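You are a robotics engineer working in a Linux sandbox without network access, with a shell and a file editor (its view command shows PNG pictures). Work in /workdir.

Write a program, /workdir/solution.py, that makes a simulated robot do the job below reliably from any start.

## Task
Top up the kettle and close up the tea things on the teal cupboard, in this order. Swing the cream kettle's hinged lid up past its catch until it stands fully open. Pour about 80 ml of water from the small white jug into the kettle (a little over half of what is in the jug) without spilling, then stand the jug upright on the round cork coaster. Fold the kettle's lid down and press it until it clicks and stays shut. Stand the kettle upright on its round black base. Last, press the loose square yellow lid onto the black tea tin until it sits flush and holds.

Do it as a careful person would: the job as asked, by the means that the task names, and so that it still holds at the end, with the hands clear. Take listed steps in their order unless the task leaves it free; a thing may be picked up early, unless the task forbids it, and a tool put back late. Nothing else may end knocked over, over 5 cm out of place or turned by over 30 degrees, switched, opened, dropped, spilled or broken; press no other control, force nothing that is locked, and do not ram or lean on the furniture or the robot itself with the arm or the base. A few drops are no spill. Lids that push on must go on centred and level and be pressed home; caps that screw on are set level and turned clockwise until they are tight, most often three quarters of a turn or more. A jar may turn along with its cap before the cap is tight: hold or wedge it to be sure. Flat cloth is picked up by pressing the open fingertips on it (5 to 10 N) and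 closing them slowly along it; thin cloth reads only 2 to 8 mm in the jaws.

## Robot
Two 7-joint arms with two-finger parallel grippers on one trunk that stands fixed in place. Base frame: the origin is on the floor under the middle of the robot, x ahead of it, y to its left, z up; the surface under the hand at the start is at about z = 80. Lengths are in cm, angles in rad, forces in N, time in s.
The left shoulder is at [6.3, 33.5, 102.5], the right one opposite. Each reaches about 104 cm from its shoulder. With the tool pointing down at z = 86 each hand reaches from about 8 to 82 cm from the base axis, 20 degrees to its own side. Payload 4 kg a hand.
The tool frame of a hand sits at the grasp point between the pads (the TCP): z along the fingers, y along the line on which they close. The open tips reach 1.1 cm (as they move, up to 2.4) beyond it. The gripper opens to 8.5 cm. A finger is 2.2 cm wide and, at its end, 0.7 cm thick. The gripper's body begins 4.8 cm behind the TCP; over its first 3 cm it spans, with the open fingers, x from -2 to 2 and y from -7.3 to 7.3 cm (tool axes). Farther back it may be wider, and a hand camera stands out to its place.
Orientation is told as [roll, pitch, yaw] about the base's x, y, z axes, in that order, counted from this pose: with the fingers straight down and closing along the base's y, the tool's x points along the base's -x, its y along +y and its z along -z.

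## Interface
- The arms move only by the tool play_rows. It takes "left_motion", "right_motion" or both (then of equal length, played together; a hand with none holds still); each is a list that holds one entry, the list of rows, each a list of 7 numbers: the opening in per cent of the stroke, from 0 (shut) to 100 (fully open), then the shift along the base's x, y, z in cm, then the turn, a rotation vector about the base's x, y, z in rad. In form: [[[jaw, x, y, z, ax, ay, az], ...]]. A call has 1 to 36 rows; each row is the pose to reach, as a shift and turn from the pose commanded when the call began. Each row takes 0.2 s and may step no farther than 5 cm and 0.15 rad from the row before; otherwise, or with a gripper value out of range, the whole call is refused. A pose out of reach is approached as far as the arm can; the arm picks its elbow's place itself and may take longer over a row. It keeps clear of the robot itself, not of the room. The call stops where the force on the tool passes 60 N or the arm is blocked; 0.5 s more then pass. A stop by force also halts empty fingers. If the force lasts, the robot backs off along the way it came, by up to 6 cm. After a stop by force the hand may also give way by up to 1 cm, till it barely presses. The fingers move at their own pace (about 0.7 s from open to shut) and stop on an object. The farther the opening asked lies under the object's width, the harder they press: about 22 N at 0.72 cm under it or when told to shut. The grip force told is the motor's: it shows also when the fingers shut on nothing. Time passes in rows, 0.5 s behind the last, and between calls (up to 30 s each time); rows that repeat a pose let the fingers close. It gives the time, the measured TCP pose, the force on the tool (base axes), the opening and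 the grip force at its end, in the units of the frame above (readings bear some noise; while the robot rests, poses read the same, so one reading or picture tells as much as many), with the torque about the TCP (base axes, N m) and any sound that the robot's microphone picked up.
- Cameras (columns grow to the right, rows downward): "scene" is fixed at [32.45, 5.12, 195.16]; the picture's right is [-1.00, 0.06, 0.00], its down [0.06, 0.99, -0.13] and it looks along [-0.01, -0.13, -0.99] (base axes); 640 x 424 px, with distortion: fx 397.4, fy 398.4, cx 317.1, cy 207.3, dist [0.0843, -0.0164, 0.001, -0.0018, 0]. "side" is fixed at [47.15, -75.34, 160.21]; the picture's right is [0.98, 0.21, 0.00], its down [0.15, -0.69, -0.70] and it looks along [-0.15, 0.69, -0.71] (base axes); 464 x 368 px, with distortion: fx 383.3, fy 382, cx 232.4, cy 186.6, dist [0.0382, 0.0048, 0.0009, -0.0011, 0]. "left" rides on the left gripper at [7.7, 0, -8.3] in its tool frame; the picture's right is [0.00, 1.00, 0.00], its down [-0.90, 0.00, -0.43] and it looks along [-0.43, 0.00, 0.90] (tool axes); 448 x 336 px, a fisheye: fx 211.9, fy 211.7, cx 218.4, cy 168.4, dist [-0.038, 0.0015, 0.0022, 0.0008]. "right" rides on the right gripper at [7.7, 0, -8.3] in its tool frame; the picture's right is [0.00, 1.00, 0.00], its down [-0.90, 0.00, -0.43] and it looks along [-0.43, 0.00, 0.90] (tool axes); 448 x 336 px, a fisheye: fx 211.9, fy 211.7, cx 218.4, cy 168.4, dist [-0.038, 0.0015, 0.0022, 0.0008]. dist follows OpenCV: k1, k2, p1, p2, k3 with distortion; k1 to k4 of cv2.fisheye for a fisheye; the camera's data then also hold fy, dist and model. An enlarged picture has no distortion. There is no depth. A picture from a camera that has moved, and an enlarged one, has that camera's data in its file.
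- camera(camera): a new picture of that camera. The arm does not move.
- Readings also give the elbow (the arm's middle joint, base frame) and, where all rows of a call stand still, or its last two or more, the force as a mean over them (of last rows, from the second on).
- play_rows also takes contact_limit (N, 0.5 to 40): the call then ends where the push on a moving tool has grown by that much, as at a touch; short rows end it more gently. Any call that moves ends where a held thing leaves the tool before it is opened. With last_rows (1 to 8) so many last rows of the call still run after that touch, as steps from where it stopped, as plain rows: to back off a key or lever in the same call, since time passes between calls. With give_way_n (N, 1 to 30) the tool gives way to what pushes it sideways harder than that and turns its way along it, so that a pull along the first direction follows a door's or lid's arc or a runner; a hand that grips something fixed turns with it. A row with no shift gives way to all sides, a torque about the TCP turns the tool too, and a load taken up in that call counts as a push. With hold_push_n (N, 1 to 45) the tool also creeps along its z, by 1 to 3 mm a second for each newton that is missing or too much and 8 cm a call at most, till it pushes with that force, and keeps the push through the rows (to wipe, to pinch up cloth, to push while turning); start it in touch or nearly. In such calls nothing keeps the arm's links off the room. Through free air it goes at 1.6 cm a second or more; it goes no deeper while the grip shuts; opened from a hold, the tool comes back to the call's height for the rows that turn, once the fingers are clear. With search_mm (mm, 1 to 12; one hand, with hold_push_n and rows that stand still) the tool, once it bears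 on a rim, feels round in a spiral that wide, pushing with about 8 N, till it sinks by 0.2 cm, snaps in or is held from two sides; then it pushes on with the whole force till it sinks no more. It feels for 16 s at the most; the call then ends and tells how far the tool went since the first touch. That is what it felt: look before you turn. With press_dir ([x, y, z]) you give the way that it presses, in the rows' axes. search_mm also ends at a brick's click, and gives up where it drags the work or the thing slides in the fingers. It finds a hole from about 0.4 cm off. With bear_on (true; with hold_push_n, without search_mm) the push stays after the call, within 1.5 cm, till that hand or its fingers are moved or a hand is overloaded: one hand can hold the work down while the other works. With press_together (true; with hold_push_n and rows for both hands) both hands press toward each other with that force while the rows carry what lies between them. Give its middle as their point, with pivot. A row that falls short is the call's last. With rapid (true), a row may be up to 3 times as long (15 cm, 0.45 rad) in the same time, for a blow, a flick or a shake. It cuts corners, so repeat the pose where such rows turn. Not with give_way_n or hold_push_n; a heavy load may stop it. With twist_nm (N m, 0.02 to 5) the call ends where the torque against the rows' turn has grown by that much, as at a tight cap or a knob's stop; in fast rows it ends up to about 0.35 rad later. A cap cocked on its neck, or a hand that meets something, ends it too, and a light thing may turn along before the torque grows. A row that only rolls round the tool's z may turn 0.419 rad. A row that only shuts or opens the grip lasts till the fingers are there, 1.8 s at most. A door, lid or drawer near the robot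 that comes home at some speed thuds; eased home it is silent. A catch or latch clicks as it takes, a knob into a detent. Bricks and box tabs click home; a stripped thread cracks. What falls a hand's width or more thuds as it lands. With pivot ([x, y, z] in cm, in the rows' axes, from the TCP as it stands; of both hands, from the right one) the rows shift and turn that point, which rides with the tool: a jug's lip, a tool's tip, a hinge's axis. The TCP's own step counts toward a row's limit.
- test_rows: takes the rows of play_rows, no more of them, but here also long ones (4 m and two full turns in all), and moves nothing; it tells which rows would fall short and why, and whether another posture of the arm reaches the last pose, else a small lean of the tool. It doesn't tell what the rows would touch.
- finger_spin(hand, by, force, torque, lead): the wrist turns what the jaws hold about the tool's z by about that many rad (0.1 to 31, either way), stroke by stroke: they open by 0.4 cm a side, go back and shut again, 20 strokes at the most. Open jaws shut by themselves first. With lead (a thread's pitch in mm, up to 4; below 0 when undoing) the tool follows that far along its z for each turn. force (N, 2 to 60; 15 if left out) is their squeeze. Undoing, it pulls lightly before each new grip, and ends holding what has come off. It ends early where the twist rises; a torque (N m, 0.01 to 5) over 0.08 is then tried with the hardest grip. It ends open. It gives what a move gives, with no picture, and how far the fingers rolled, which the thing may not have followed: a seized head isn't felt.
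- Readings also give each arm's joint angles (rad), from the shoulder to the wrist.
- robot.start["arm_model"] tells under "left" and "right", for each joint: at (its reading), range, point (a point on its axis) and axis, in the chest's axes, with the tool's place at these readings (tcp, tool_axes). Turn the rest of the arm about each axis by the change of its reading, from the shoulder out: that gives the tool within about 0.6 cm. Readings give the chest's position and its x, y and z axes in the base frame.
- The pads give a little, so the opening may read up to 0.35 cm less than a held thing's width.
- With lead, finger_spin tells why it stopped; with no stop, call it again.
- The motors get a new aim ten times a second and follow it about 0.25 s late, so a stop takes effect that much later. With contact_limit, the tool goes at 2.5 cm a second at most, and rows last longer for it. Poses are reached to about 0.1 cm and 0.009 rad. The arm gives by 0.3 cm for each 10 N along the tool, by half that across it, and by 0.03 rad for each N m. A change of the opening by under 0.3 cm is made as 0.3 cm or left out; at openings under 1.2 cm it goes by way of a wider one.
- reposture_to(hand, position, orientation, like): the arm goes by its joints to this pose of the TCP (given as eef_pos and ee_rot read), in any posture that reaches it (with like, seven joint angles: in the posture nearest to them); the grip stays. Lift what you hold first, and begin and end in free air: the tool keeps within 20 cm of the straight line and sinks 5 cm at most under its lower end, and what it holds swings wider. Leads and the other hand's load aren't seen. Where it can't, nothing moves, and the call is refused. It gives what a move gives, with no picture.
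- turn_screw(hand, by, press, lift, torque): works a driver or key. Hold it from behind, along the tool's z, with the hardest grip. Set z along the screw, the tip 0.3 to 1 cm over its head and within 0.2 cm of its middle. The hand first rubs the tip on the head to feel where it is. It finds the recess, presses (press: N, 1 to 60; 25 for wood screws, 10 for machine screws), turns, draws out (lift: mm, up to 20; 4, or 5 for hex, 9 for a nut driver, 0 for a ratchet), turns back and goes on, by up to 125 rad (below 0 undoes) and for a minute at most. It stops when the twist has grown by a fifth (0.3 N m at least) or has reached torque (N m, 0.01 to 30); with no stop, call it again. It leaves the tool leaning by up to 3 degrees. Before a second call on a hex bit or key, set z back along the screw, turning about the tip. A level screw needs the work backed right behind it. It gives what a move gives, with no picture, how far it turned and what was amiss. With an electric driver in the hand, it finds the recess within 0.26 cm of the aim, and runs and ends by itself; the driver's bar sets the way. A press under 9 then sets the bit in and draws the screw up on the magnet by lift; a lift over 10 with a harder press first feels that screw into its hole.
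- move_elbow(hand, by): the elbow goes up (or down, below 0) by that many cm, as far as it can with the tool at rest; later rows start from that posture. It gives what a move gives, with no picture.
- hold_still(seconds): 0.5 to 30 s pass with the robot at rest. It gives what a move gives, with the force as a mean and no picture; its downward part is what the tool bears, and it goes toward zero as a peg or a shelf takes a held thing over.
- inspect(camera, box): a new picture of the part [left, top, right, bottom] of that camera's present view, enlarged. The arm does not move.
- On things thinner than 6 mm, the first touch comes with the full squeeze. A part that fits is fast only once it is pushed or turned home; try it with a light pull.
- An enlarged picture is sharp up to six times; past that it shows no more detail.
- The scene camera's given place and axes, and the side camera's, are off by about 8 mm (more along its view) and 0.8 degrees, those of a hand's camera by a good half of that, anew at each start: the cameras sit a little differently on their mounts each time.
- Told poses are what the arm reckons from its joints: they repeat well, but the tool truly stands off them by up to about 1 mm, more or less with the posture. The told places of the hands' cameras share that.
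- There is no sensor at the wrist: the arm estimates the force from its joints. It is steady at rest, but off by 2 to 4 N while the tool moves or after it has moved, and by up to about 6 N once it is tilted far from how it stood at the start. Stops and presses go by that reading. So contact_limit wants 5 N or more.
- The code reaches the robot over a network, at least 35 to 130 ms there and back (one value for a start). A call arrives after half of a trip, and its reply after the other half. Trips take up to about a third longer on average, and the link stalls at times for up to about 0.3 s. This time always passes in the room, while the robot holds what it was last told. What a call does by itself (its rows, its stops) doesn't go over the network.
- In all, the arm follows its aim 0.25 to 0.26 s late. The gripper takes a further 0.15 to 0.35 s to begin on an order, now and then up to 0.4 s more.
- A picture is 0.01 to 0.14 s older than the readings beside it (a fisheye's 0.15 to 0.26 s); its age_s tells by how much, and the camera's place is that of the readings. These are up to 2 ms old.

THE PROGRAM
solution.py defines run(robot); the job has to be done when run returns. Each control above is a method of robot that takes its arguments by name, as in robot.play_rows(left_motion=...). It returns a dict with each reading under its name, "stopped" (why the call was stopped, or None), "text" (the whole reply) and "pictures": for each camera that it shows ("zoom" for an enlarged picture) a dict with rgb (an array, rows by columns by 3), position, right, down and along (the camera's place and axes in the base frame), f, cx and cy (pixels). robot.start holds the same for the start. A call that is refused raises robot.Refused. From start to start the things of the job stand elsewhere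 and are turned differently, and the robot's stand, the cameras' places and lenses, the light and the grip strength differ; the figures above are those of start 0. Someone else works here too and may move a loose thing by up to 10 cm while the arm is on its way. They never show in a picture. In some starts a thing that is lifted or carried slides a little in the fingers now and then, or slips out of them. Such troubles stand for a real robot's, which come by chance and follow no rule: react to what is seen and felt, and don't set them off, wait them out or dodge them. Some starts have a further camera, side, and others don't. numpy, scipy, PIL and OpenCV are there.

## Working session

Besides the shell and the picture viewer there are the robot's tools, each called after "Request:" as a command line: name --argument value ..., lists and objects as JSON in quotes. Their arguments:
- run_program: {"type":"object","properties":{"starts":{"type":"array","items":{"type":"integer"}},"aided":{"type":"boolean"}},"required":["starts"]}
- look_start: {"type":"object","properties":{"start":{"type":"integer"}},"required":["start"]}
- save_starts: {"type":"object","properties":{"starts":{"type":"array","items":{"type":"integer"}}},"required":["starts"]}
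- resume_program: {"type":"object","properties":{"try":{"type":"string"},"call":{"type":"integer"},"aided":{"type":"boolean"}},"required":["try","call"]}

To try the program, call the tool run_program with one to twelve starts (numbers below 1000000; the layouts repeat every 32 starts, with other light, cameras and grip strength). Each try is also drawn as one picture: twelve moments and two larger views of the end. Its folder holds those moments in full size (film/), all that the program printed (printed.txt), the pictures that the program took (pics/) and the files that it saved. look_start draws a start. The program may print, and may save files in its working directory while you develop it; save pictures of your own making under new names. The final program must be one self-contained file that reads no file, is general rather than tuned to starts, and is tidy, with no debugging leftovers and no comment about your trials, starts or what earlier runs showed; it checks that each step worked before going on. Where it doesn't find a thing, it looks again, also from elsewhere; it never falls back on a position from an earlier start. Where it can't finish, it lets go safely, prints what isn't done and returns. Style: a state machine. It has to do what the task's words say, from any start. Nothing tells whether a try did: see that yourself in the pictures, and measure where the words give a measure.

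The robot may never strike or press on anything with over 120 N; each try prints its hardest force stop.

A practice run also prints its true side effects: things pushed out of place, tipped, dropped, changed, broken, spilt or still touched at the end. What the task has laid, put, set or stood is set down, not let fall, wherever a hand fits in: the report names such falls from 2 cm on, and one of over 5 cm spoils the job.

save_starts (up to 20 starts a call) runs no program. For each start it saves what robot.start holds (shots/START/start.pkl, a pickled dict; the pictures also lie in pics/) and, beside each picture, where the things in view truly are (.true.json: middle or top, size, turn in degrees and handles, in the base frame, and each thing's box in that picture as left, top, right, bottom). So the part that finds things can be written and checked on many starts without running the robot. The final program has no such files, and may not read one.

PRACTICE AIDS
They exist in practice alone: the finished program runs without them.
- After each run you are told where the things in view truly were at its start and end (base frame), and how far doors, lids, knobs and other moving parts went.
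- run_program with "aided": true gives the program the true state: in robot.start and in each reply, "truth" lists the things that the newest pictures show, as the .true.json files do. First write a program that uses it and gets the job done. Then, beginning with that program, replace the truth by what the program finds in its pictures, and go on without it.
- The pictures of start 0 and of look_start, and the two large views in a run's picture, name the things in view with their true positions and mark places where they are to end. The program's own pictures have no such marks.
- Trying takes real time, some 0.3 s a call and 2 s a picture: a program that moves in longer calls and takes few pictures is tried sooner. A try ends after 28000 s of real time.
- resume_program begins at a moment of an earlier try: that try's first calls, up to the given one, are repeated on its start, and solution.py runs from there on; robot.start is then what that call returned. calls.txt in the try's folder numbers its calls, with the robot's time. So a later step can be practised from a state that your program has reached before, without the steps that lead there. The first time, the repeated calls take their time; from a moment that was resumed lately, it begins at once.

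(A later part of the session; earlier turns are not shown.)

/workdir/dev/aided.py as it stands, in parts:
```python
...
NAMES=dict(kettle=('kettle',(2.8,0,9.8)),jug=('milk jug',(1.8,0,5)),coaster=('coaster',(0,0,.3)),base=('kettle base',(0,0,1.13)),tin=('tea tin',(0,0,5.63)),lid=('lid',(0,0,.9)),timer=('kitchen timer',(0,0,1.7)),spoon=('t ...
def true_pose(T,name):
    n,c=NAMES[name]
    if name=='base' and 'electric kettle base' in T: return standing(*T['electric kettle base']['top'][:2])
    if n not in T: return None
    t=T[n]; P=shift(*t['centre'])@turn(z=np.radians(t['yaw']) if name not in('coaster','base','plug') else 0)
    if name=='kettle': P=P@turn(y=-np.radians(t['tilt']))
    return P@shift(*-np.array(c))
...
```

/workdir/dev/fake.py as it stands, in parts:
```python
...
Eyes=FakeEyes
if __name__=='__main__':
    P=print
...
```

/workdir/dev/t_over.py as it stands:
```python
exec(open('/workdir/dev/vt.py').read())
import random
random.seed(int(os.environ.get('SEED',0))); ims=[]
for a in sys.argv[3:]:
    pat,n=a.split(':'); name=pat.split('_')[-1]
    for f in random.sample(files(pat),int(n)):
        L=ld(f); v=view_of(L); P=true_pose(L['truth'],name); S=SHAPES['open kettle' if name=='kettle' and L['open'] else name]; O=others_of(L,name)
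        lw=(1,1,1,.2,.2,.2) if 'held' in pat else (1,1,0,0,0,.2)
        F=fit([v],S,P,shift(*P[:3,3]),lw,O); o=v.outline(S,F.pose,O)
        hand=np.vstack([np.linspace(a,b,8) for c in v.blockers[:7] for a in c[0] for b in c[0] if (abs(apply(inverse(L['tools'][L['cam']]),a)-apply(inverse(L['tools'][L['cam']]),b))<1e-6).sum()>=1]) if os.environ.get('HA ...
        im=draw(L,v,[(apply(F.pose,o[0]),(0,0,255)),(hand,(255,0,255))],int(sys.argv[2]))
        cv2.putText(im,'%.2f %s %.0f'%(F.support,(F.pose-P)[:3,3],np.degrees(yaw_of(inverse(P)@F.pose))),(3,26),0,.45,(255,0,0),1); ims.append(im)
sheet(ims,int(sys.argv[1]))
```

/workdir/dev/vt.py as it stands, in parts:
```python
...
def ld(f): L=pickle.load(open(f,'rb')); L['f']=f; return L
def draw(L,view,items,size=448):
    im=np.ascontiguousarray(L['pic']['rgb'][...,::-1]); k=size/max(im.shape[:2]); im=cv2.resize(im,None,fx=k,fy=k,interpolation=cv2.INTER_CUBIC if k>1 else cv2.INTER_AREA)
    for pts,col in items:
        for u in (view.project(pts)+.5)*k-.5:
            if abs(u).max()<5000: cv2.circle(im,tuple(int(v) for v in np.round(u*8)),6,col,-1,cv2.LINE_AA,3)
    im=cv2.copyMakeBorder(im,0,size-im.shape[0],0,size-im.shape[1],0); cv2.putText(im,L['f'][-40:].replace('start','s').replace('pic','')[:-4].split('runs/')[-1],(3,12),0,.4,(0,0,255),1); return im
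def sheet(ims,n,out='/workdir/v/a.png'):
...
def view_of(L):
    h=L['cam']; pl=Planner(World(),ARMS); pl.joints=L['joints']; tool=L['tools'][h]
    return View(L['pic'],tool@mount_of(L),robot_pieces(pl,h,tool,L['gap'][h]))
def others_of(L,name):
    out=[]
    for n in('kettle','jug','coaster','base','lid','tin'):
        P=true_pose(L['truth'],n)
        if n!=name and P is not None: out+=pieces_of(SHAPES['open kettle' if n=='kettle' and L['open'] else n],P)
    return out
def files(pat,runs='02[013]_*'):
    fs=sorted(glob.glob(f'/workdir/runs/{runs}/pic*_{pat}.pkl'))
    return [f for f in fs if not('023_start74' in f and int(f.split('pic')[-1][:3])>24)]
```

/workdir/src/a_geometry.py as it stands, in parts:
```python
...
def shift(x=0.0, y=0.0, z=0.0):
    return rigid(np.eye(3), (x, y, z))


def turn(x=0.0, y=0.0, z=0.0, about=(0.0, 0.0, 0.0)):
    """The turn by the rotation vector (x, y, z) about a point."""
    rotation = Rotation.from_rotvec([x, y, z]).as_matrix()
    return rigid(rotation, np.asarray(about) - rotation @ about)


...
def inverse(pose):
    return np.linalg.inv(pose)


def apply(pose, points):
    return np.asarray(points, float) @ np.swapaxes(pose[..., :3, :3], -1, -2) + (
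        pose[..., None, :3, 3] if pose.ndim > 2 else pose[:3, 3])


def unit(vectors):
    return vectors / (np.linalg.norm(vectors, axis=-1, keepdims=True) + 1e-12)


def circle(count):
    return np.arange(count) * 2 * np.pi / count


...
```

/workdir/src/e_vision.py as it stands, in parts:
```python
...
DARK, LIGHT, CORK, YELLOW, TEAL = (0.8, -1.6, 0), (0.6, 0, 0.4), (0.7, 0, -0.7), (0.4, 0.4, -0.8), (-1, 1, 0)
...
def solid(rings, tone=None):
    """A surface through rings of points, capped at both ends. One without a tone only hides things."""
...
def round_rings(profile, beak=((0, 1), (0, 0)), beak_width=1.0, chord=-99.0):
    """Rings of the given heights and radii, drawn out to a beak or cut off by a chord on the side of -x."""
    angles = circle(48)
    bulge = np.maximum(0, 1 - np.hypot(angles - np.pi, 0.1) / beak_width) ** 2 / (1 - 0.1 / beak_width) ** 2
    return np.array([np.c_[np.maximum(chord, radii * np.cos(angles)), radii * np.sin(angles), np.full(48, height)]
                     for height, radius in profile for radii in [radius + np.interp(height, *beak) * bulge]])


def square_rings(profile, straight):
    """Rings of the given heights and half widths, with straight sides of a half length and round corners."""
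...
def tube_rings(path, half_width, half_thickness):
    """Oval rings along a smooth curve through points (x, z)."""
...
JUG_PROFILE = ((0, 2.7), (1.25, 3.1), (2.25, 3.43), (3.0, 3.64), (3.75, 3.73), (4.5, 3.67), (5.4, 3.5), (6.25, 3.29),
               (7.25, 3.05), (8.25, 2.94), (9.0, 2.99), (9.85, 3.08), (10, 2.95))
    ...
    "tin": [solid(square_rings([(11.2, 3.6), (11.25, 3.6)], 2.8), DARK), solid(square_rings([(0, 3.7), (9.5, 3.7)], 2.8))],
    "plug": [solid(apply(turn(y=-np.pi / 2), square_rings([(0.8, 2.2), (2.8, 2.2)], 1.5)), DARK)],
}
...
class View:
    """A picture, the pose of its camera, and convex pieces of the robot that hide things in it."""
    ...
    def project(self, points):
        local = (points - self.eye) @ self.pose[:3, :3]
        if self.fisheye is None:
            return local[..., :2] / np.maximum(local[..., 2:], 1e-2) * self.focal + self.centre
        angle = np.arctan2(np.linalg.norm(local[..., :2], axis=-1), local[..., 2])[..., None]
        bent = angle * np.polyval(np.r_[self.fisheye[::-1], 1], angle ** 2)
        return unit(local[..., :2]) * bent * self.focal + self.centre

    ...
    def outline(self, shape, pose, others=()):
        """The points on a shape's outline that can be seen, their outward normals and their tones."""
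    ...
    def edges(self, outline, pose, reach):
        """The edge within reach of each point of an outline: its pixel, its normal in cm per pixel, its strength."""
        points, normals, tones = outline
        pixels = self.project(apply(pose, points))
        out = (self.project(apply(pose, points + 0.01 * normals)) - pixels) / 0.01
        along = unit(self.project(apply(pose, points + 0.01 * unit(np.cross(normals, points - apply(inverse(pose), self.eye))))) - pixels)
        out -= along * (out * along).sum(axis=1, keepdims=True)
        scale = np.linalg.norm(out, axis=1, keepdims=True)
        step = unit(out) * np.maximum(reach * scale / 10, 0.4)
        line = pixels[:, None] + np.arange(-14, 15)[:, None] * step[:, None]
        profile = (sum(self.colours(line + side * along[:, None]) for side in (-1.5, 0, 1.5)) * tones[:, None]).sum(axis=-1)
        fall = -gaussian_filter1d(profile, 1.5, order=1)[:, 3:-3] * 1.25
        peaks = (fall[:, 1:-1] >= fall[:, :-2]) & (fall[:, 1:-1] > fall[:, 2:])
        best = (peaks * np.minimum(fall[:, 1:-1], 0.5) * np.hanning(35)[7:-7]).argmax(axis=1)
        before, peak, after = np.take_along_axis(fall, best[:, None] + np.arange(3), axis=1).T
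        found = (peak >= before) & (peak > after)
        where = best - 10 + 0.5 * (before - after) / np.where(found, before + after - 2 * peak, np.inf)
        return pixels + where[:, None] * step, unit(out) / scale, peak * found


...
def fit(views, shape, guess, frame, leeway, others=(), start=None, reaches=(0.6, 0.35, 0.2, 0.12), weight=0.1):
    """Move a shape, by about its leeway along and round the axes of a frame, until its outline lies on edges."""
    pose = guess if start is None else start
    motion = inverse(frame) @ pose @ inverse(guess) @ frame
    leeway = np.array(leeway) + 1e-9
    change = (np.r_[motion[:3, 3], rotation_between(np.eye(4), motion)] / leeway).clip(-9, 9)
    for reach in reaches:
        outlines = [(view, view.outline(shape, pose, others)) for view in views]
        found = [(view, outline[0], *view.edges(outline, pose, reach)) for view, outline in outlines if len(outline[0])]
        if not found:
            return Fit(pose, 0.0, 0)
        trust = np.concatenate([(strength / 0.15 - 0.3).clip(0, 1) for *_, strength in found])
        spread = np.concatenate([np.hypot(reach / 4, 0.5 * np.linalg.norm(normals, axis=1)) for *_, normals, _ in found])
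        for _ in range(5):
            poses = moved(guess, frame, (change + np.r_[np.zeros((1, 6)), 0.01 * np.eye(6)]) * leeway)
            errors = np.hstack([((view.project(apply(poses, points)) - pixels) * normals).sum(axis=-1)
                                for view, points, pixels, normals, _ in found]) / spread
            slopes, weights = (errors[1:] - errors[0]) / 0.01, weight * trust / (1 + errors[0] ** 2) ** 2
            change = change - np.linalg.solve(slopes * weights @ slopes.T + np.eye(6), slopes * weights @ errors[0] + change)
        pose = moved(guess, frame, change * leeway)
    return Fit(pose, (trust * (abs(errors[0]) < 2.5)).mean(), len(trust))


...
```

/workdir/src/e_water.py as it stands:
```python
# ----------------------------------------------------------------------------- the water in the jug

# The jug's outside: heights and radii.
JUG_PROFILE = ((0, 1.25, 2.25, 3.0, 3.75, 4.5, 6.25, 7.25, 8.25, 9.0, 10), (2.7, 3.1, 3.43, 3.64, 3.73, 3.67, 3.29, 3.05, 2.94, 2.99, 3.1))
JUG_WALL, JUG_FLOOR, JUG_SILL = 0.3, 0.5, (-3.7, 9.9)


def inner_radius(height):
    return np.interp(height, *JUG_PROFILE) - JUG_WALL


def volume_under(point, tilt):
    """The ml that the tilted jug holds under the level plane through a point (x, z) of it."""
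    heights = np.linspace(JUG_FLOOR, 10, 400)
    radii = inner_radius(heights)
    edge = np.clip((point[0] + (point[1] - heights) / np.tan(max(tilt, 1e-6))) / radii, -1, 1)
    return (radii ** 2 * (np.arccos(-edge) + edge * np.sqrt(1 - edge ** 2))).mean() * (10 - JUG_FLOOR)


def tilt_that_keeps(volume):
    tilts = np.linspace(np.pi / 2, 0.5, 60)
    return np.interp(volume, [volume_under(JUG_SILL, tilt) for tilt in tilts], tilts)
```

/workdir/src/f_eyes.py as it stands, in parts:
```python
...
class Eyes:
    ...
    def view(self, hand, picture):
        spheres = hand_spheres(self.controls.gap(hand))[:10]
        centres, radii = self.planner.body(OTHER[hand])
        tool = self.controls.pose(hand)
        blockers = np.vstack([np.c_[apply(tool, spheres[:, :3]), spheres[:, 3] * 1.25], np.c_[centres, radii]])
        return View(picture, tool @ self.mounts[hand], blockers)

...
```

View /workdir/v/a.png

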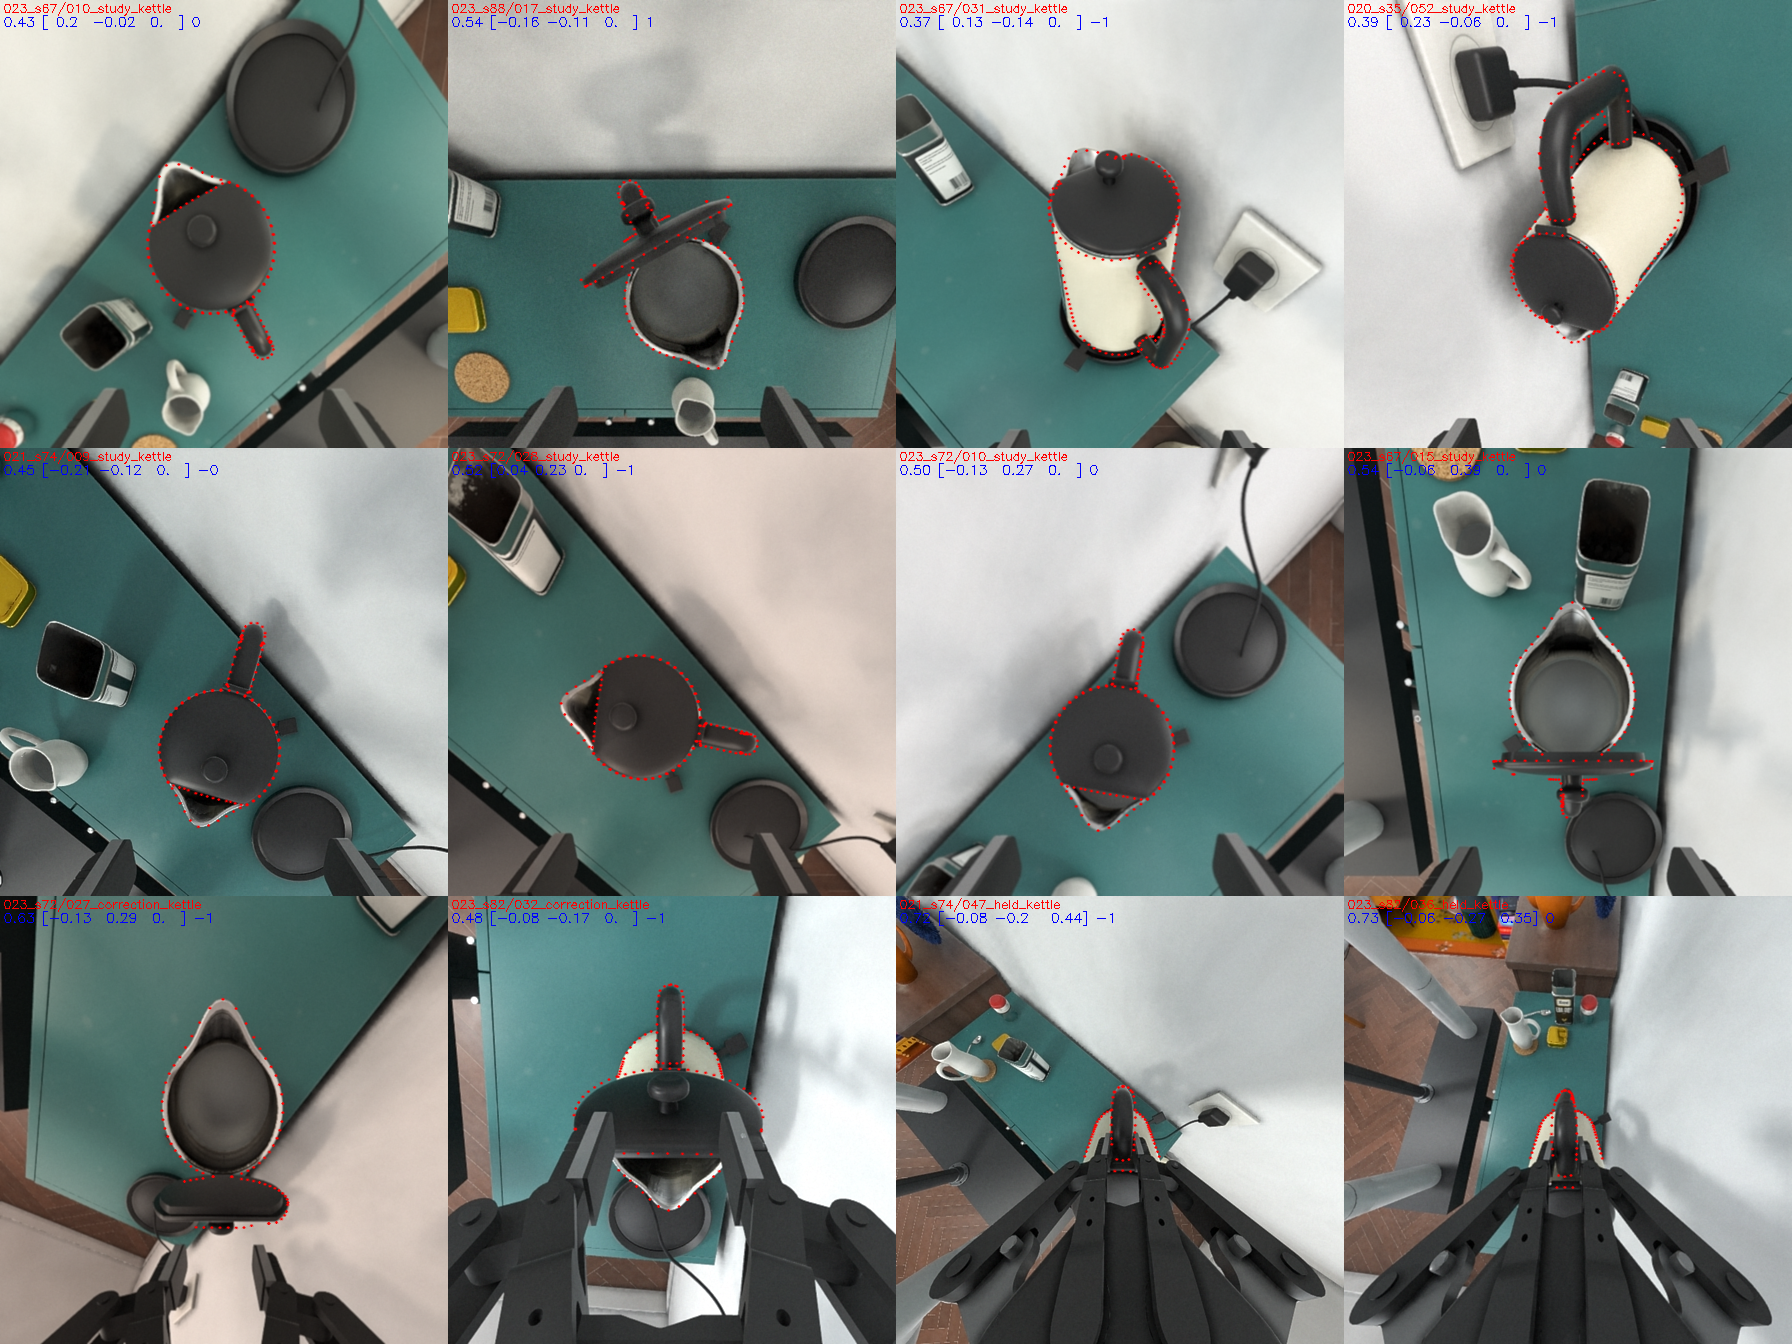

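```bash
cd /workdir; cat > dev/t_shape.py <<'E'
exec(open('/workdir/dev/vt.py').read())
from scipy.spatial import cKDTree
def raw(view,shape,pose):
    sh=View.shows; View.shows=lambda s,p,t,o:np.ones(len(p),bool); global pieces_of; po=pieces_of; pieces_of=lambda *a:[]
    try: p,n,t=view.outline(shape,pose)
    finally: View.shows=sh; pieces_of=po
    uv=view.project(apply(pose,p)); e=apply(inverse(pose),view.eye)
    al=unit(view.project(apply(pose,p+.01*unit(np.cross(n,p-e))))-uv); o=view.project(apply(pose,p+.01*n))-uv; o=unit(o-al*(o*al).sum(1,keepdims=True))
    return p,uv,o
def tune(build,x0,sig,data,rounds):
    x0=np.array(x0,float); x=x0.copy(); sig=np.array(sig,float)*np.ones(len(x))
    for reach,free in rounds:
        H=np.diag(1/sig**2); g=(x-x0)/sig**2; S=build(x); Sd=[build(x+.03*d) for d in np.eye(len(x))]; sup=[]
        for L,v,key,P,O,lw in data:
            if free: P=fit([v],S[key],P,shift(*P[:3,3]),lw,O,reaches=(.3,.2)).pose
            o=v.outline(S[key],P,O)
            if len(o[0])<10: continue
            px,nn,st=v.edges(o,P,reach)
            def res(Sx):
                p,uv,n=raw(v,Sx[key],P); i=cKDTree(np.c_[p,n]).query(np.c_[o[0],unit(nn)])[1]
                return ((uv[i]-px)*n[i]).sum(1)*np.linalg.norm(nn,axis=1)
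            r=res(S); J=np.array([(res(s)-r)/.03 for s in Sd]).clip(-2,2); s=reach/3
            w=(st/.15-.3).clip(0,1)/(1+(r/s)**2)**2/s**2*.1; H+=J*w@J.T; g+=J*w@r; sup.append(((st>.15)&(abs(r)<.1)).mean())
        x=x-np.linalg.solve(H,g); print(reach,free,'%.3f'%np.mean(sup),x,flush=True)
    return x
def gather(name,pats,step=1,lw=(.1,.1,.02,0,0,.015)):
    D=[]
    for pat in pats:
        for f in files(pat)[::step]:
            L=ld(f); t=L['truth'].get(NAMES[name][0],{})
            if t.get('tilt',0)>1: continue
            if name=='tin' and true_pose(L['truth'],'lid')[2,3]>85: continue
            D.append((L,view_of(L),'open kettle' if name=='kettle' and L['open'] else name,true_pose(L['truth'],name),others_of(L,name),lw))
    print(len(D)); return D
def path(P,x):
    P=np.array(P,float); t=unit(np.gradient(P,axis=0)); return P+np.c_[t[:,1],-t[:,0]]*x[:,None]
R=[(.6,0),(.4,0),(.3,0),(.25,1),(.2,1),(.15,1),(.15,1)]
if __name__=='__main__':
  if sys.argv[1]=='kettle':
    HP=[(6.6,18.2),(8.5,18.2),(10.5,17.9),(11.9,16.3),(12.3,13),(12.2,9.5),(11.8,6.3),(10.9,4.7),(9.5,4.4),(7.9,4.4)]
    def build(x):
        z0,r0,r1,r2,r3,zt,bk,bw,lz0,lr,lz1,ch,d1,d2,sz,sr,hw,ht,hx,hz=x[:20]
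        hs=np.linspace(z0,zt,16); rs=CubicSpline(np.linspace(z0,zt,4),(r0,r1,r2,r3))(hs)
        parts=[solid(round_rings(list(zip(hs,rs)),((15.5,19.7),(0,bk)),bw),LIGHT),solid(tube_rings(path(HP,x[20:]),hw,ht),DARK)]
        top=[(lz0,lr),(lz1,lr),(d1,4.6),(d2,2.0)]
        return {'kettle':parts+[solid(round_rings(top,chord=ch),DARK)],'open kettle':parts+[solid(apply(turn(y=LID_SWING,about=(hx,0,hz)),round_rings([(sz,sr)]+top,chord=ch)),DARK)]}
    x=tune(build,[1,7.8,7.3,6.7,6,19.7,2.1,.75,19.7,5.85,20.2,-4.3,20.7,21.1,19.3,5.4,1.2,1.15,6.05,19.9]+[0]*10,.4,gather('kettle',['study_kettle','correction_kettle'],1),R); print(path(HP,x[20:]).tolist())
  if sys.argv[1]=='jug':
    HP=[(3.2,8.3),(5,8.8),(6.6,8),(7.1,6.3),(6.5,4.4),(5.1,3.2),(3.7,2.8)]; hs=[p[0] for p in JUG_PROFILE]
    def build(x):
        pr=list(zip(hs[:-2]+[x[13],x[14]],x[:13]))
        return {'jug':[solid(round_rings(pr,((7.5,10),(0,x[15])),x[16]),LIGHT),solid(tube_rings(path(HP,x[19:]),x[17],x[18]),LIGHT)]}
    x=tune(build,[p[1] for p in JUG_PROFILE]+[9.85,10,.9,1,.6,.5]+[0]*7,[.1]*15+[.4]*11,gather('jug',['study_jug','correction_jug','reach_jug']),R); print(path(HP,x[19:]).tolist())
  if sys.argv[1]=='rest':
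    tune(lambda x:{'coaster':[solid(round_rings([(x[0],x[1]),(.6,x[2])]),CORK)]},[.1,5,5],.1,gather('coaster',['coaster']),R[2:])
    tune(lambda x:{'base':[solid(round_rings([(.3,x[0]),(x[1],x[2]),(2.3,x[3])]),DARK)]},[8.95,1.5,8.95,8],.3,gather('base',['base']),R[1:])
    tune(lambda x:{'lid':[solid(square_rings([(x[0],x[1]),(x[2],x[3]),(1.8,x[4])],x[5]),YELLOW)]},[0,4.1,1.6,4.1,3.9,2.9],.2,gather('lid',['study_lid','correction_lid','reach_lid','set_lid_lid']),R[1:])
    tune(lambda x:{'tin':[solid(square_rings([(x[0]-.02,x[1]),(x[0],x[1])],x[2]),DARK),solid(square_rings([(0,3.7),(9.5,3.7)],2.8))]},[11.25,3.6,2.8],[.03,.2,.3],gather('tin',['study_tin']),R[1:])
E
export OMP_NUM_THREADS=1; (time python dev/t_shape.py kettle > /tmp/k.txt 2>&1 &) ; python dev/t_shape.py jug | tail -4; python dev/t_shape.py rest; sleep 100; cat /tmp/k.txt
```

```text
104
30
0.3 0 0.714 [0.11 5.   5.  ]
0.25 1 0.939 [0.12 5.   5.  ]
0.2 1 0.933 [0.12 5.01 5.  ]
0.15 1 0.917 [0.13 5.01 5.  ]
0.15 1 0.917 [0.13 5.01 5.  ]
32
0.4 0 0.281 [8.95 1.71 8.93 8.  ]
0.3 0 0.309 [8.94 1.76 8.93 8.  ]
0.25 1 0.323 [8.93 1.78 8.93 8.  ]
0.2 1 0.327 [8.93 1.79 8.93 8.  ]
0.15 1 0.322 [8.93 1.78 8.93 8.  ]
0.15 1 0.325 [8.93 1.78 8.93 8.  ]
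51
0.4 0 0.053 [0.02 4.01 1.54 3.96 3.9  2.82]
0.3 0 0.273 [0.01 3.97 1.58 3.97 3.82 2.7 ]
0.25 1 0.334 [0.02 3.97 1.6  3.94 3.77 2.64]
0.2 1 0.400 [0.02 3.96 1.55 3.94 3.76 2.59]
0.15 1 0.433 [0.02 3.96 1.55 3.93 3.74 2.56]
0.15 1 0.477 [0.02 3.96 1.54 3.92 3.73 2.54]
14
0.4 0 0.500 [11.25  3.58  2.64]
0.3 0 0.555 [11.25  3.56  2.57]
0.25 1 0.714 [11.25  3.56  2.48]
0.2 1 0.767 [11.25  3.56  2.41]
0.15 1 0.820 [11.25  3.56  2.37]
0.15 1 0.858 [11.25  3.56  2.33]
125
0.6 0 0.234 [ 1.05  7.81  7.32  6.68  5.97 19.74  2.28  0.78 19.74  5.82 20.19 -4.4  20.77 21.06 19.37  5.27  1.16  1.11  5.95 19.98  0.15  0.09  0.12  0.16  0.16  0.01 -0.04  0.02  0.06 -0.08]
0.4 0 0.272 [ 1.06  7.81  7.32  6.66  5.95 19.76  2.35  0.78 19.8   5.82 20.16 -4.45 20.82 21.07 19.35  5.13  1.15  1.11  5.92 20.04  0.19  0.15  0.2   0.25  0.24  0.01 -0.05 -0.01  0.06 -0.13]
0.3 0 0.297 [ 1.06  7.82  7.32  6.65  5.94 19.78  2.37  0.79 19.83  5.81 20.16 -4.48 20.83 21.06 19.33  5.09  1.15  1.11  5.91 20.07  0.21  0.17  0.23  0.28  0.25  0.   -0.06 -0.04  0.06 -0.14]
0.25 1 0.364 [ 1.09  7.82  7.32  6.64  5.93 19.78  2.38  0.79 19.84  5.81 20.15 -4.49 20.82 21.03 19.32  5.12  1.14  1.12  5.93 20.08  0.23  0.18  0.24  0.3   0.27 -0.   -0.07  0.    0.07 -0.16]
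0.2 1 0.370 [ 1.09  7.83  7.32  6.63  5.93 19.78  2.39  0.79 19.85  5.81 20.15 -4.49 20.81 21.01 19.32  5.14  1.13  1.12  5.94 20.09  0.23  0.19  0.24  0.32  0.28 -0.   -0.07  0.02  0.08 -0.18]
0.15 1 0.371 [ 1.08  7.83  7.32  6.63  5.92 19.78  2.39  0.79 19.85  5.81 20.14 -4.49 20.81 21.01 19.31  5.14  1.13  1.13  5.94 20.1   0.23  0.19  0.24  0.32  0.29  0.   -0.07  0.04  0.08 -0.19]
0.15 1 0.373 [ 1.08  7.83  7.32  6.63  5.92 19.78  2.39  0.79 19.86  5.81 20.14 -4.49 20.8  21.   19.31  5.15  1.12  1.13  5.95 20.1   0.23  0.19  0.24  0.33  0.29  0.01 -0.07  0.05  0.08 -0.19]
[[6.6, 17.967565681682384], [8.485760728124513, 18.014889465618676], [10.382850681509384, 17.69036437743784], [11.588896320133186, 16.18571701555913], [12.00662085106082, 12.987056802252683], [12.191987600049753, 9.500597940294794], [11.8706466454984, 6.28086653351085], [10.865006804620172, 4.7423601838808445], [9.491788411486922, 4.482115885130779], [7.9, 4.2053674554638105]]Traceback (most recent call last):
  File "/workdir/dev/t_shape.py", line 53, in <module>
    x=tune(build,[p[1] for p in JUG_PROFILE]+[9.85,10,.9,1,.6,.5]+[0]*7,[.1]*15+[.4]*11,gather('jug',['study_jug','correction_jug','reach_jug']),R); print(path(HP,x[19:]).tolist())
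  File "/workdir/dev/t_shape.py", line 11, in tune
    x0=np.array(x0,float); x=x0.copy(); sig=np.array(sig,float)*np.ones(len(x))
                                            ~~~~~~~~~~~~~~~~~~~^~~~~~~~~~~~~~~~
ValueError: operands could not be broadcast together with shapes (26,) (15,) 

real	0m26.087s
user	0m24.997s
sys	0m0.368s
```

```bash
cd /workdir; sed -i 's/\[.1\]\*15+\[.4\]\*11/[.1]*15+[.4]*11/; s/sig=np.array(sig,float)\*np.ones(len(x))/sig=np.array(sig,float)*np.ones(len(x0))/' dev/t_shape.py; python - <<'E'
s=open('/workdir/dev/t_over.py').read()
s=s.replace("        cv2.putText(im,","        px,_,st=v.edges(o,F.pose,.3); k=int(sys.argv[2])/v.size.max()\n        for u,t in zip(px,st):\n            if t>.1: cv2.circle(im,tuple(int(a) for a in np.round(((u+.5)*k-.5)*8)),6,(255,0,0) if t>.2 else (255,255,0),-1,cv2.LINE_AA,3)\n        cv2.putText(im,")
open('/workdir/dev/t_over.py','w').write(s)
E
python dev/t_over.py 3 600 study_base:2 study_lid:2 study_kettle:2; python - <<'E'
exec(open('/workdir/dev/vt.py').read()); print(len(JUG_PROFILE))
E
```

```text
2Traceback (most recent call last):
  File "/workdir/dev/t_over.py", line 12, in <module>
    px,_,st=v.edges(o,F.pose,.3); k=int(sys.argv[2])/v.size.max()
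            ~~~~~~~^^^^^^^^^^^^^
  File "<string>", line 771, in edges
  File "<string>", line 771, in <genexpr>
  File "<string>", line 718, in colours
cv2.error: OpenCV(4.12.0) /io/opencv/modules/imgproc/src/imgwarp.cpp:1703: error: (-215:Assertion failed) !_map1.empty() in function 'remap'
```

View /workdir/v/a.png

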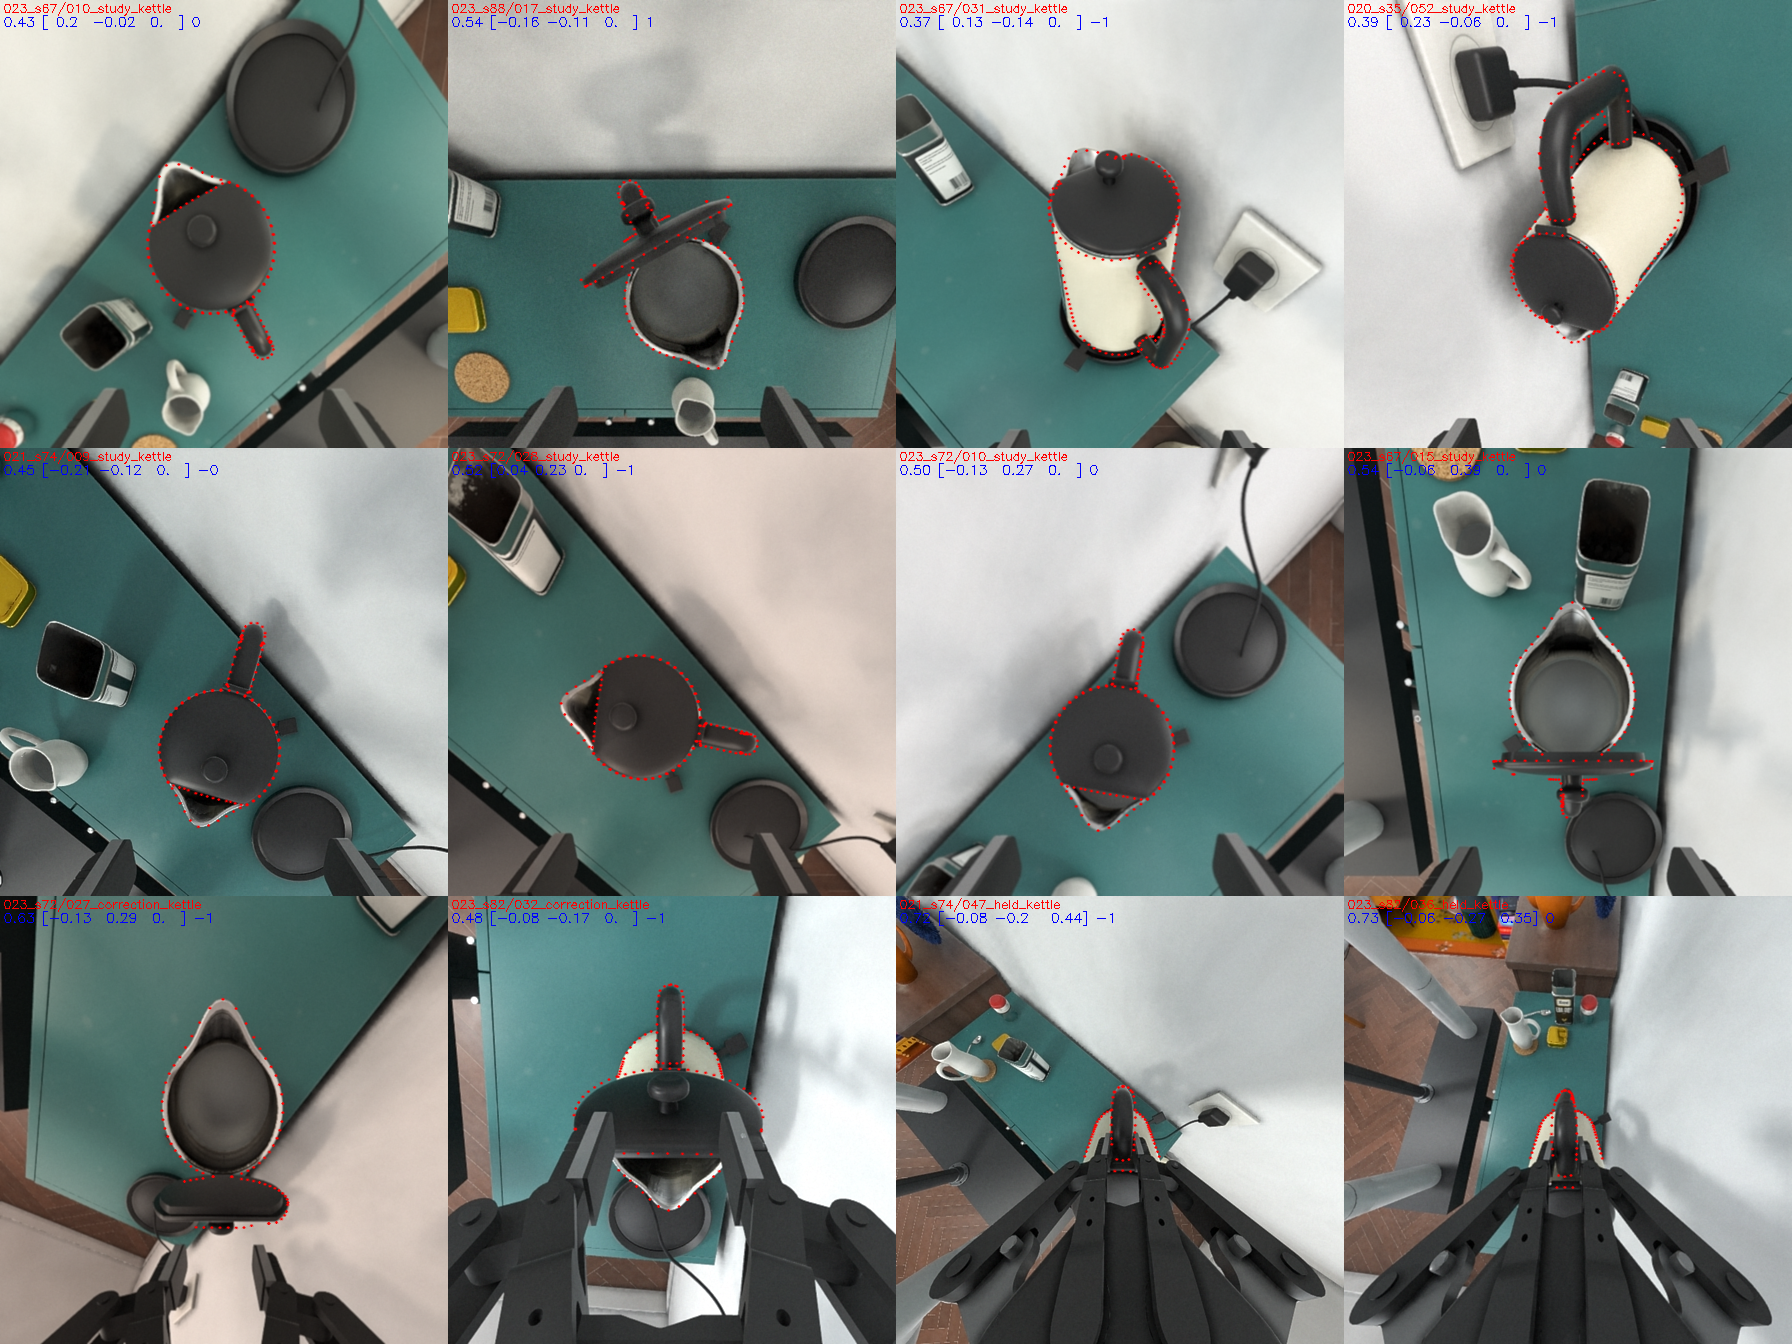

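```bash
cd /workdir; sed -i '/^# The jug.s outside: heights/d; /^JUG_PROFILE = ((0, 1.25/d; s/np.interp(height, \*JUG_PROFILE)/np.interp(height, *np.transpose(JUG_PROFILE))/' src/e_water.py; sed -i 's/        px,_,st=v.edges(o,F.pose,.3);/        if not len(o[0]): print("none",f); continue\n        px,_,st=v.edges(o,F.pose,.3);/' dev/t_over.py; python dev/t_over.py 3 520 study_base:2 study_lid:3 study_kettle:2
```

```text
none /workdir/runs/021_start74/pic037_study_base.pkl
```

View /workdir/v/a.png

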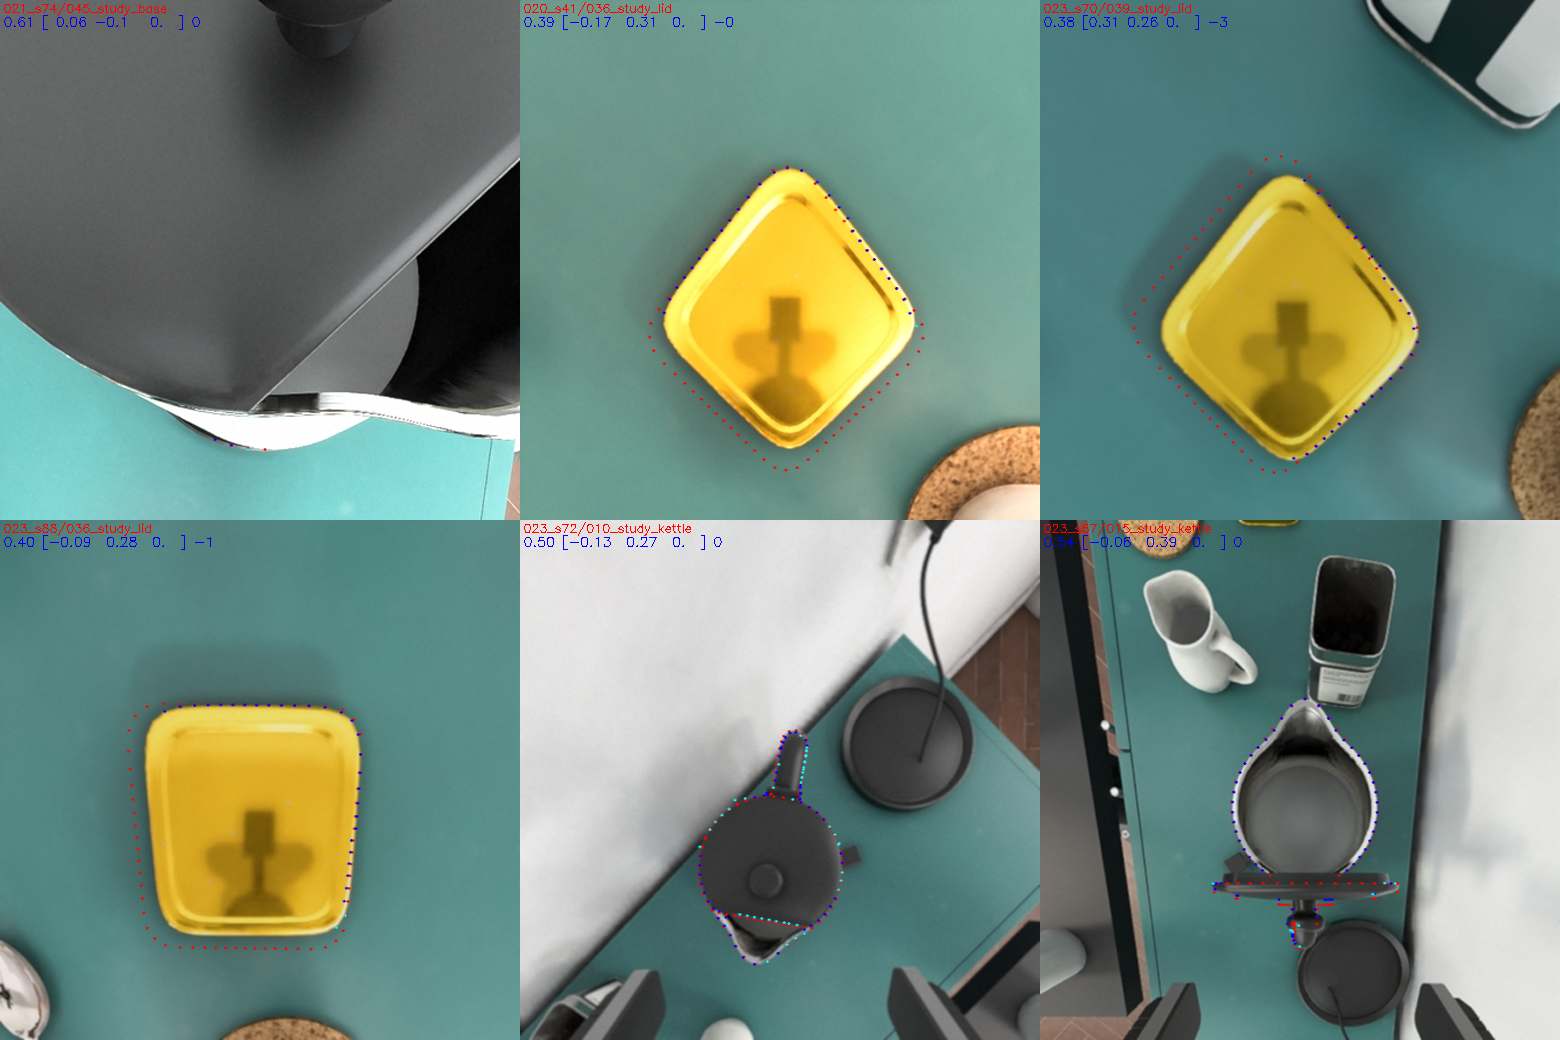

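```bash
cd /workdir; python - <<'E'
s=open('/workdir/src/e_vision.py').read()
s=s.replace('''        step = unit(out) * np.maximum(reach * scale / 10, 0.4)
''','''        pitch = np.maximum(reach * scale / 10, 0.4)
        step = unit(out) * pitch
''').replace("[:, 3:-3] * 1.25","[:, 3:-3] * np.hypot(1.25, 1.2 / pitch)").replace("strength / 0.15 - 0.3","strength / 0.2 - 0.3")
open('/workdir/src/e_vision.py','w').write(s)
s=open('/workdir/dev/t_shape.py').read()
s=s.replace("[(x[0],x[1]),(x[2],x[3]),(1.8,x[4])],x[5]),YELLOW)]},[0,4.1,1.6,4.1,3.9,2.9],.2","[(0.05,x[0]),(x[1],x[0]),(x[1]+.02,x[3]),(x[2],x[3]),(x[6],x[4])],x[5]),YELLOW)]},[3.95,.3,1.55,3.8,3.6,2.4,1.8],.2").replace("[11.25,3.6,2.8],[","[11.25,3.56,2.3],[").replace("gather('base',['base'])","gather('base',['study_base'])")
s=s.replace("            if name=='tin'","            if name=='base' and np.linalg.norm((true_pose(L['truth'],'kettle')-true_pose(L['truth'],'base'))[:2,3])<8: continue\n            if name=='tin'")
s=s.replace("(.15,1),(.15,1)]","(.15,1),(.15,1),(.15,1),(.15,1),(.15,1)]")
s=s.replace("[1,7.8,7.3,6.7,6,19.7,2.1,.75,19.7,5.85,20.2,-4.3,20.7,21.1,19.3,5.4,1.2,1.15,6.05,19.9]","[1.1,7.83,7.32,6.63,5.92,19.78,2.39,.79,19.86,5.81,20.14,-4.49,20.8,21.,19.3,5.15,1.12,1.13,5.95,20.1]").replace("HP=[(6.6,18.2),(8.5,18.2),(10.5,17.9),(11.9,16.3),(12.3,13),(12.2,9.5),(11.8,6.3),(10.9,4.7),(9.5,4.4),(7.9,4.4)]","HP=[(6.6,18),(8.5,18),(10.4,17.7),(11.6,16.2),(12,13),(12.2,9.5),(11.9,6.3),(10.9,4.7),(9.5,4.5),(7.9,4.2)]")
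s=s.replace("J=np.array([(res(s)-r)/.03 for s in Sd]).clip(-2,2)","J=np.array([(res(s)-r)/.03 for s in Sd]); bad=abs(J).max(0)>2.5; st=st*~bad; J[:,bad]=0")
open('/workdir/dev/t_shape.py','w').write(s)
exec(open('/workdir/dev/vt.py').read())
print([ld(f)['gap'][ld(f)['cam']] for f in files('held_lid')][::3]); print(ld(files('held_lid')[0])['truth']['lid'])
E
export OMP_NUM_THREADS=1; (python dev/t_shape.py kettle > /tmp/k.txt 2>&1 &) ; python dev/t_shape.py jug | tail -3; python dev/t_shape.py rest | awk 'NR%3==0'; sleep 10; tail -n 3 /tmp/k.txt
```

```text
[8.16, 8.18, 8.16, 8.18, 8.17, 8.15, 8.16, 8.21, 8.16, 8.15, 8.28, 8.15, 8.28]
{'name': 'lid', 'centre': [46.1, 27.0, 83.8], 'size': [8.2, 8.2, 1.8], 'yaw': 0.0, 'tilt': 1, 'foot_top_z': [82.9, 84.8]}
0.15 1 0.918 [ 2.68  3.13  3.44  3.68  3.77  3.7   3.52  3.32  3.12  2.98  3.01  3.13  3.04  9.95 10.13  0.85  0.74  0.68  0.48  0.11 -0.09  0.04  0.03  0.35  0.22 -0.07]
0.15 1 0.918 [ 2.68  3.13  3.44  3.68  3.77  3.7   3.52  3.32  3.12  2.98  3.01  3.13  3.04  9.95 10.13  0.85  0.74  0.68  0.48  0.12 -0.09  0.04  0.03  0.35  0.22 -0.08]
[[3.231075253156339, 8.188129088637181], [5.008016141132259, 8.890849599498935], [6.569756939487947, 7.974595829169876], [7.068554236854468, 6.300873493420709], [6.207844548286999, 4.588487388201936], [4.989801563802102, 3.392847263346321], [3.7213859263979105, 2.725149257607314]]
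0.25 1 0.945 [0.12 5.   5.  ]
0.15 1 0.943 [0.13 5.01 5.  ]
0.15 1 0.940 [0.13 5.02 5.  ]
0.3 0 0.275 [8.95 1.53 9.02 8.  ]
0.15 1 0.308 [8.95 1.5  9.05 8.  ]
0.15 1 0.311 [8.95 1.5  9.05 8.  ]
0.4 0 0.614 [3.95 0.44 1.54 3.82 3.61 2.36 1.8 ]
0.2 1 0.762 [3.96 0.66 1.53 3.83 3.63 2.34 1.78]
0.15 1 0.804 [3.96 0.75 1.53 3.83 3.64 2.34 1.76]
14
0.25 1 0.955 [11.25  3.56  2.19]
0.15 1 0.961 [11.25  3.56  2.15]
0.15 1 0.962 [11.25  3.57  2.14]
0.15 1 0.441 [ 1.2   7.85  7.3   6.58  5.88 19.8   2.44  0.8  19.84  5.76 20.21 -4.64 20.57 20.81 19.32  5.16  1.13  1.24  5.93 20.15  0.13  0.03  0.15  0.15  0.17  0.1  -0.01  0.08 -0.05 -0.08]
0.15 1 0.440 [ 1.2   7.85  7.3   6.58  5.88 19.8   2.45  0.8  19.84  5.76 20.21 -4.64 20.56 20.81 19.32  5.17  1.13  1.25  5.93 20.15  0.14  0.03  0.15  0.16  0.18  0.11  0.    0.09 -0.04 -0.07]
[[6.6, 17.856185210568725], [8.497256106812427, 17.96524401962409], [10.325405801940727, 17.571532214453473], [11.447389832955713, 16.148047602708328], [11.818356664440763, 12.983733432636486], [12.089551576134443, 9.501648483938292], [11.898396844605221, 6.300434187919419], [10.845756752702492, 4.772324329730011], [9.506930210230136, 4.458418738619185], [7.912703232311336, 4.132249427672878]]
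```

```bash
cd /workdir; python - <<'E'
s=open('/workdir/src/e_vision.py').read()
a=s.index('JUG_PROFILE = '); b=s.index('    "plug": [')
s=s[:a]+'''JUG_PROFILE = ((0, 2.68), (1.25, 3.13), (2.25, 3.44), (3.0, 3.68), (3.75, 3.77), (4.5, 3.7), (5.4, 3.52), (6.25, 3.32),
               (7.25, 3.11), (8.25, 2.98), (9.0, 3.01), (9.95, 3.13), (10.13, 3.04))
KETTLE_LID = round_rings([(19.32, 5.17), (19.84, 5.76), (20.21, 5.76), (20.56, 4.6), (20.81, 2.0)], chord=-4.64)
KETTLE_PARTS = [
    solid(round_rings([(height, np.interp(height, (1.2, 7.4, 19.8), (7.85, 7.3, 5.88))) for height in np.linspace(1.2, 19.8, 16)],
                      ((15.5, 19.7), (0, 2.45)), 0.8), LIGHT),
    solid(tube_rings([(6.6, 17.85), (8.5, 17.95), (10.3, 17.6), (11.45, 16.15), (11.8, 13), (12.1, 9.5), (11.9, 6.3),
                      (10.85, 4.8), (9.5, 4.45), (7.9, 4.15)], 1.13, 1.25), DARK)]
SHAPES = {
    "kettle": KETTLE_PARTS + [solid(KETTLE_LID[1:], DARK)],
    "open kettle": KETTLE_PARTS + [solid(apply(turn(y=LID_SWING, about=(5.93, 0, 20.15)), KETTLE_LID), DARK)],
    "jug": [solid(round_rings(JUG_PROFILE, ((7.5, 10), (0, 0.85)), 0.74), LIGHT),
            solid(tube_rings([(3.23, 8.19), (5.0, 8.89), (6.57, 7.97), (7.07, 6.3), (6.21, 4.59), (4.99, 3.39), (3.72, 2.73)],
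                             0.68, 0.48), LIGHT)],
    "coaster": [solid(round_rings([(0.13, 5.0), (0.6, 5.0)]), CORK)],
    "base": [solid(round_rings([(0.3, 8.95), (1.5, 9.0), (2.3, 8.0)]), DARK)],
    "lid": [solid(square_rings([(0.05, 3.96), (0.75, 3.96), (0.77, 3.83), (1.53, 3.83), (1.76, 3.64)], 2.34), YELLOW)],
    "tin": [solid(square_rings([(11.23, 3.57), (11.25, 3.57)], 2.14), DARK), solid(square_rings([(0, 3.7), (9.5, 3.7)], 2.2))],
'''+s[b:]
open('/workdir/src/e_vision.py','w').write(s)
E
SEED=3 python dev/t_over.py 3 560 study_base:3 study_kettle:3
```

```text
(no output)
```

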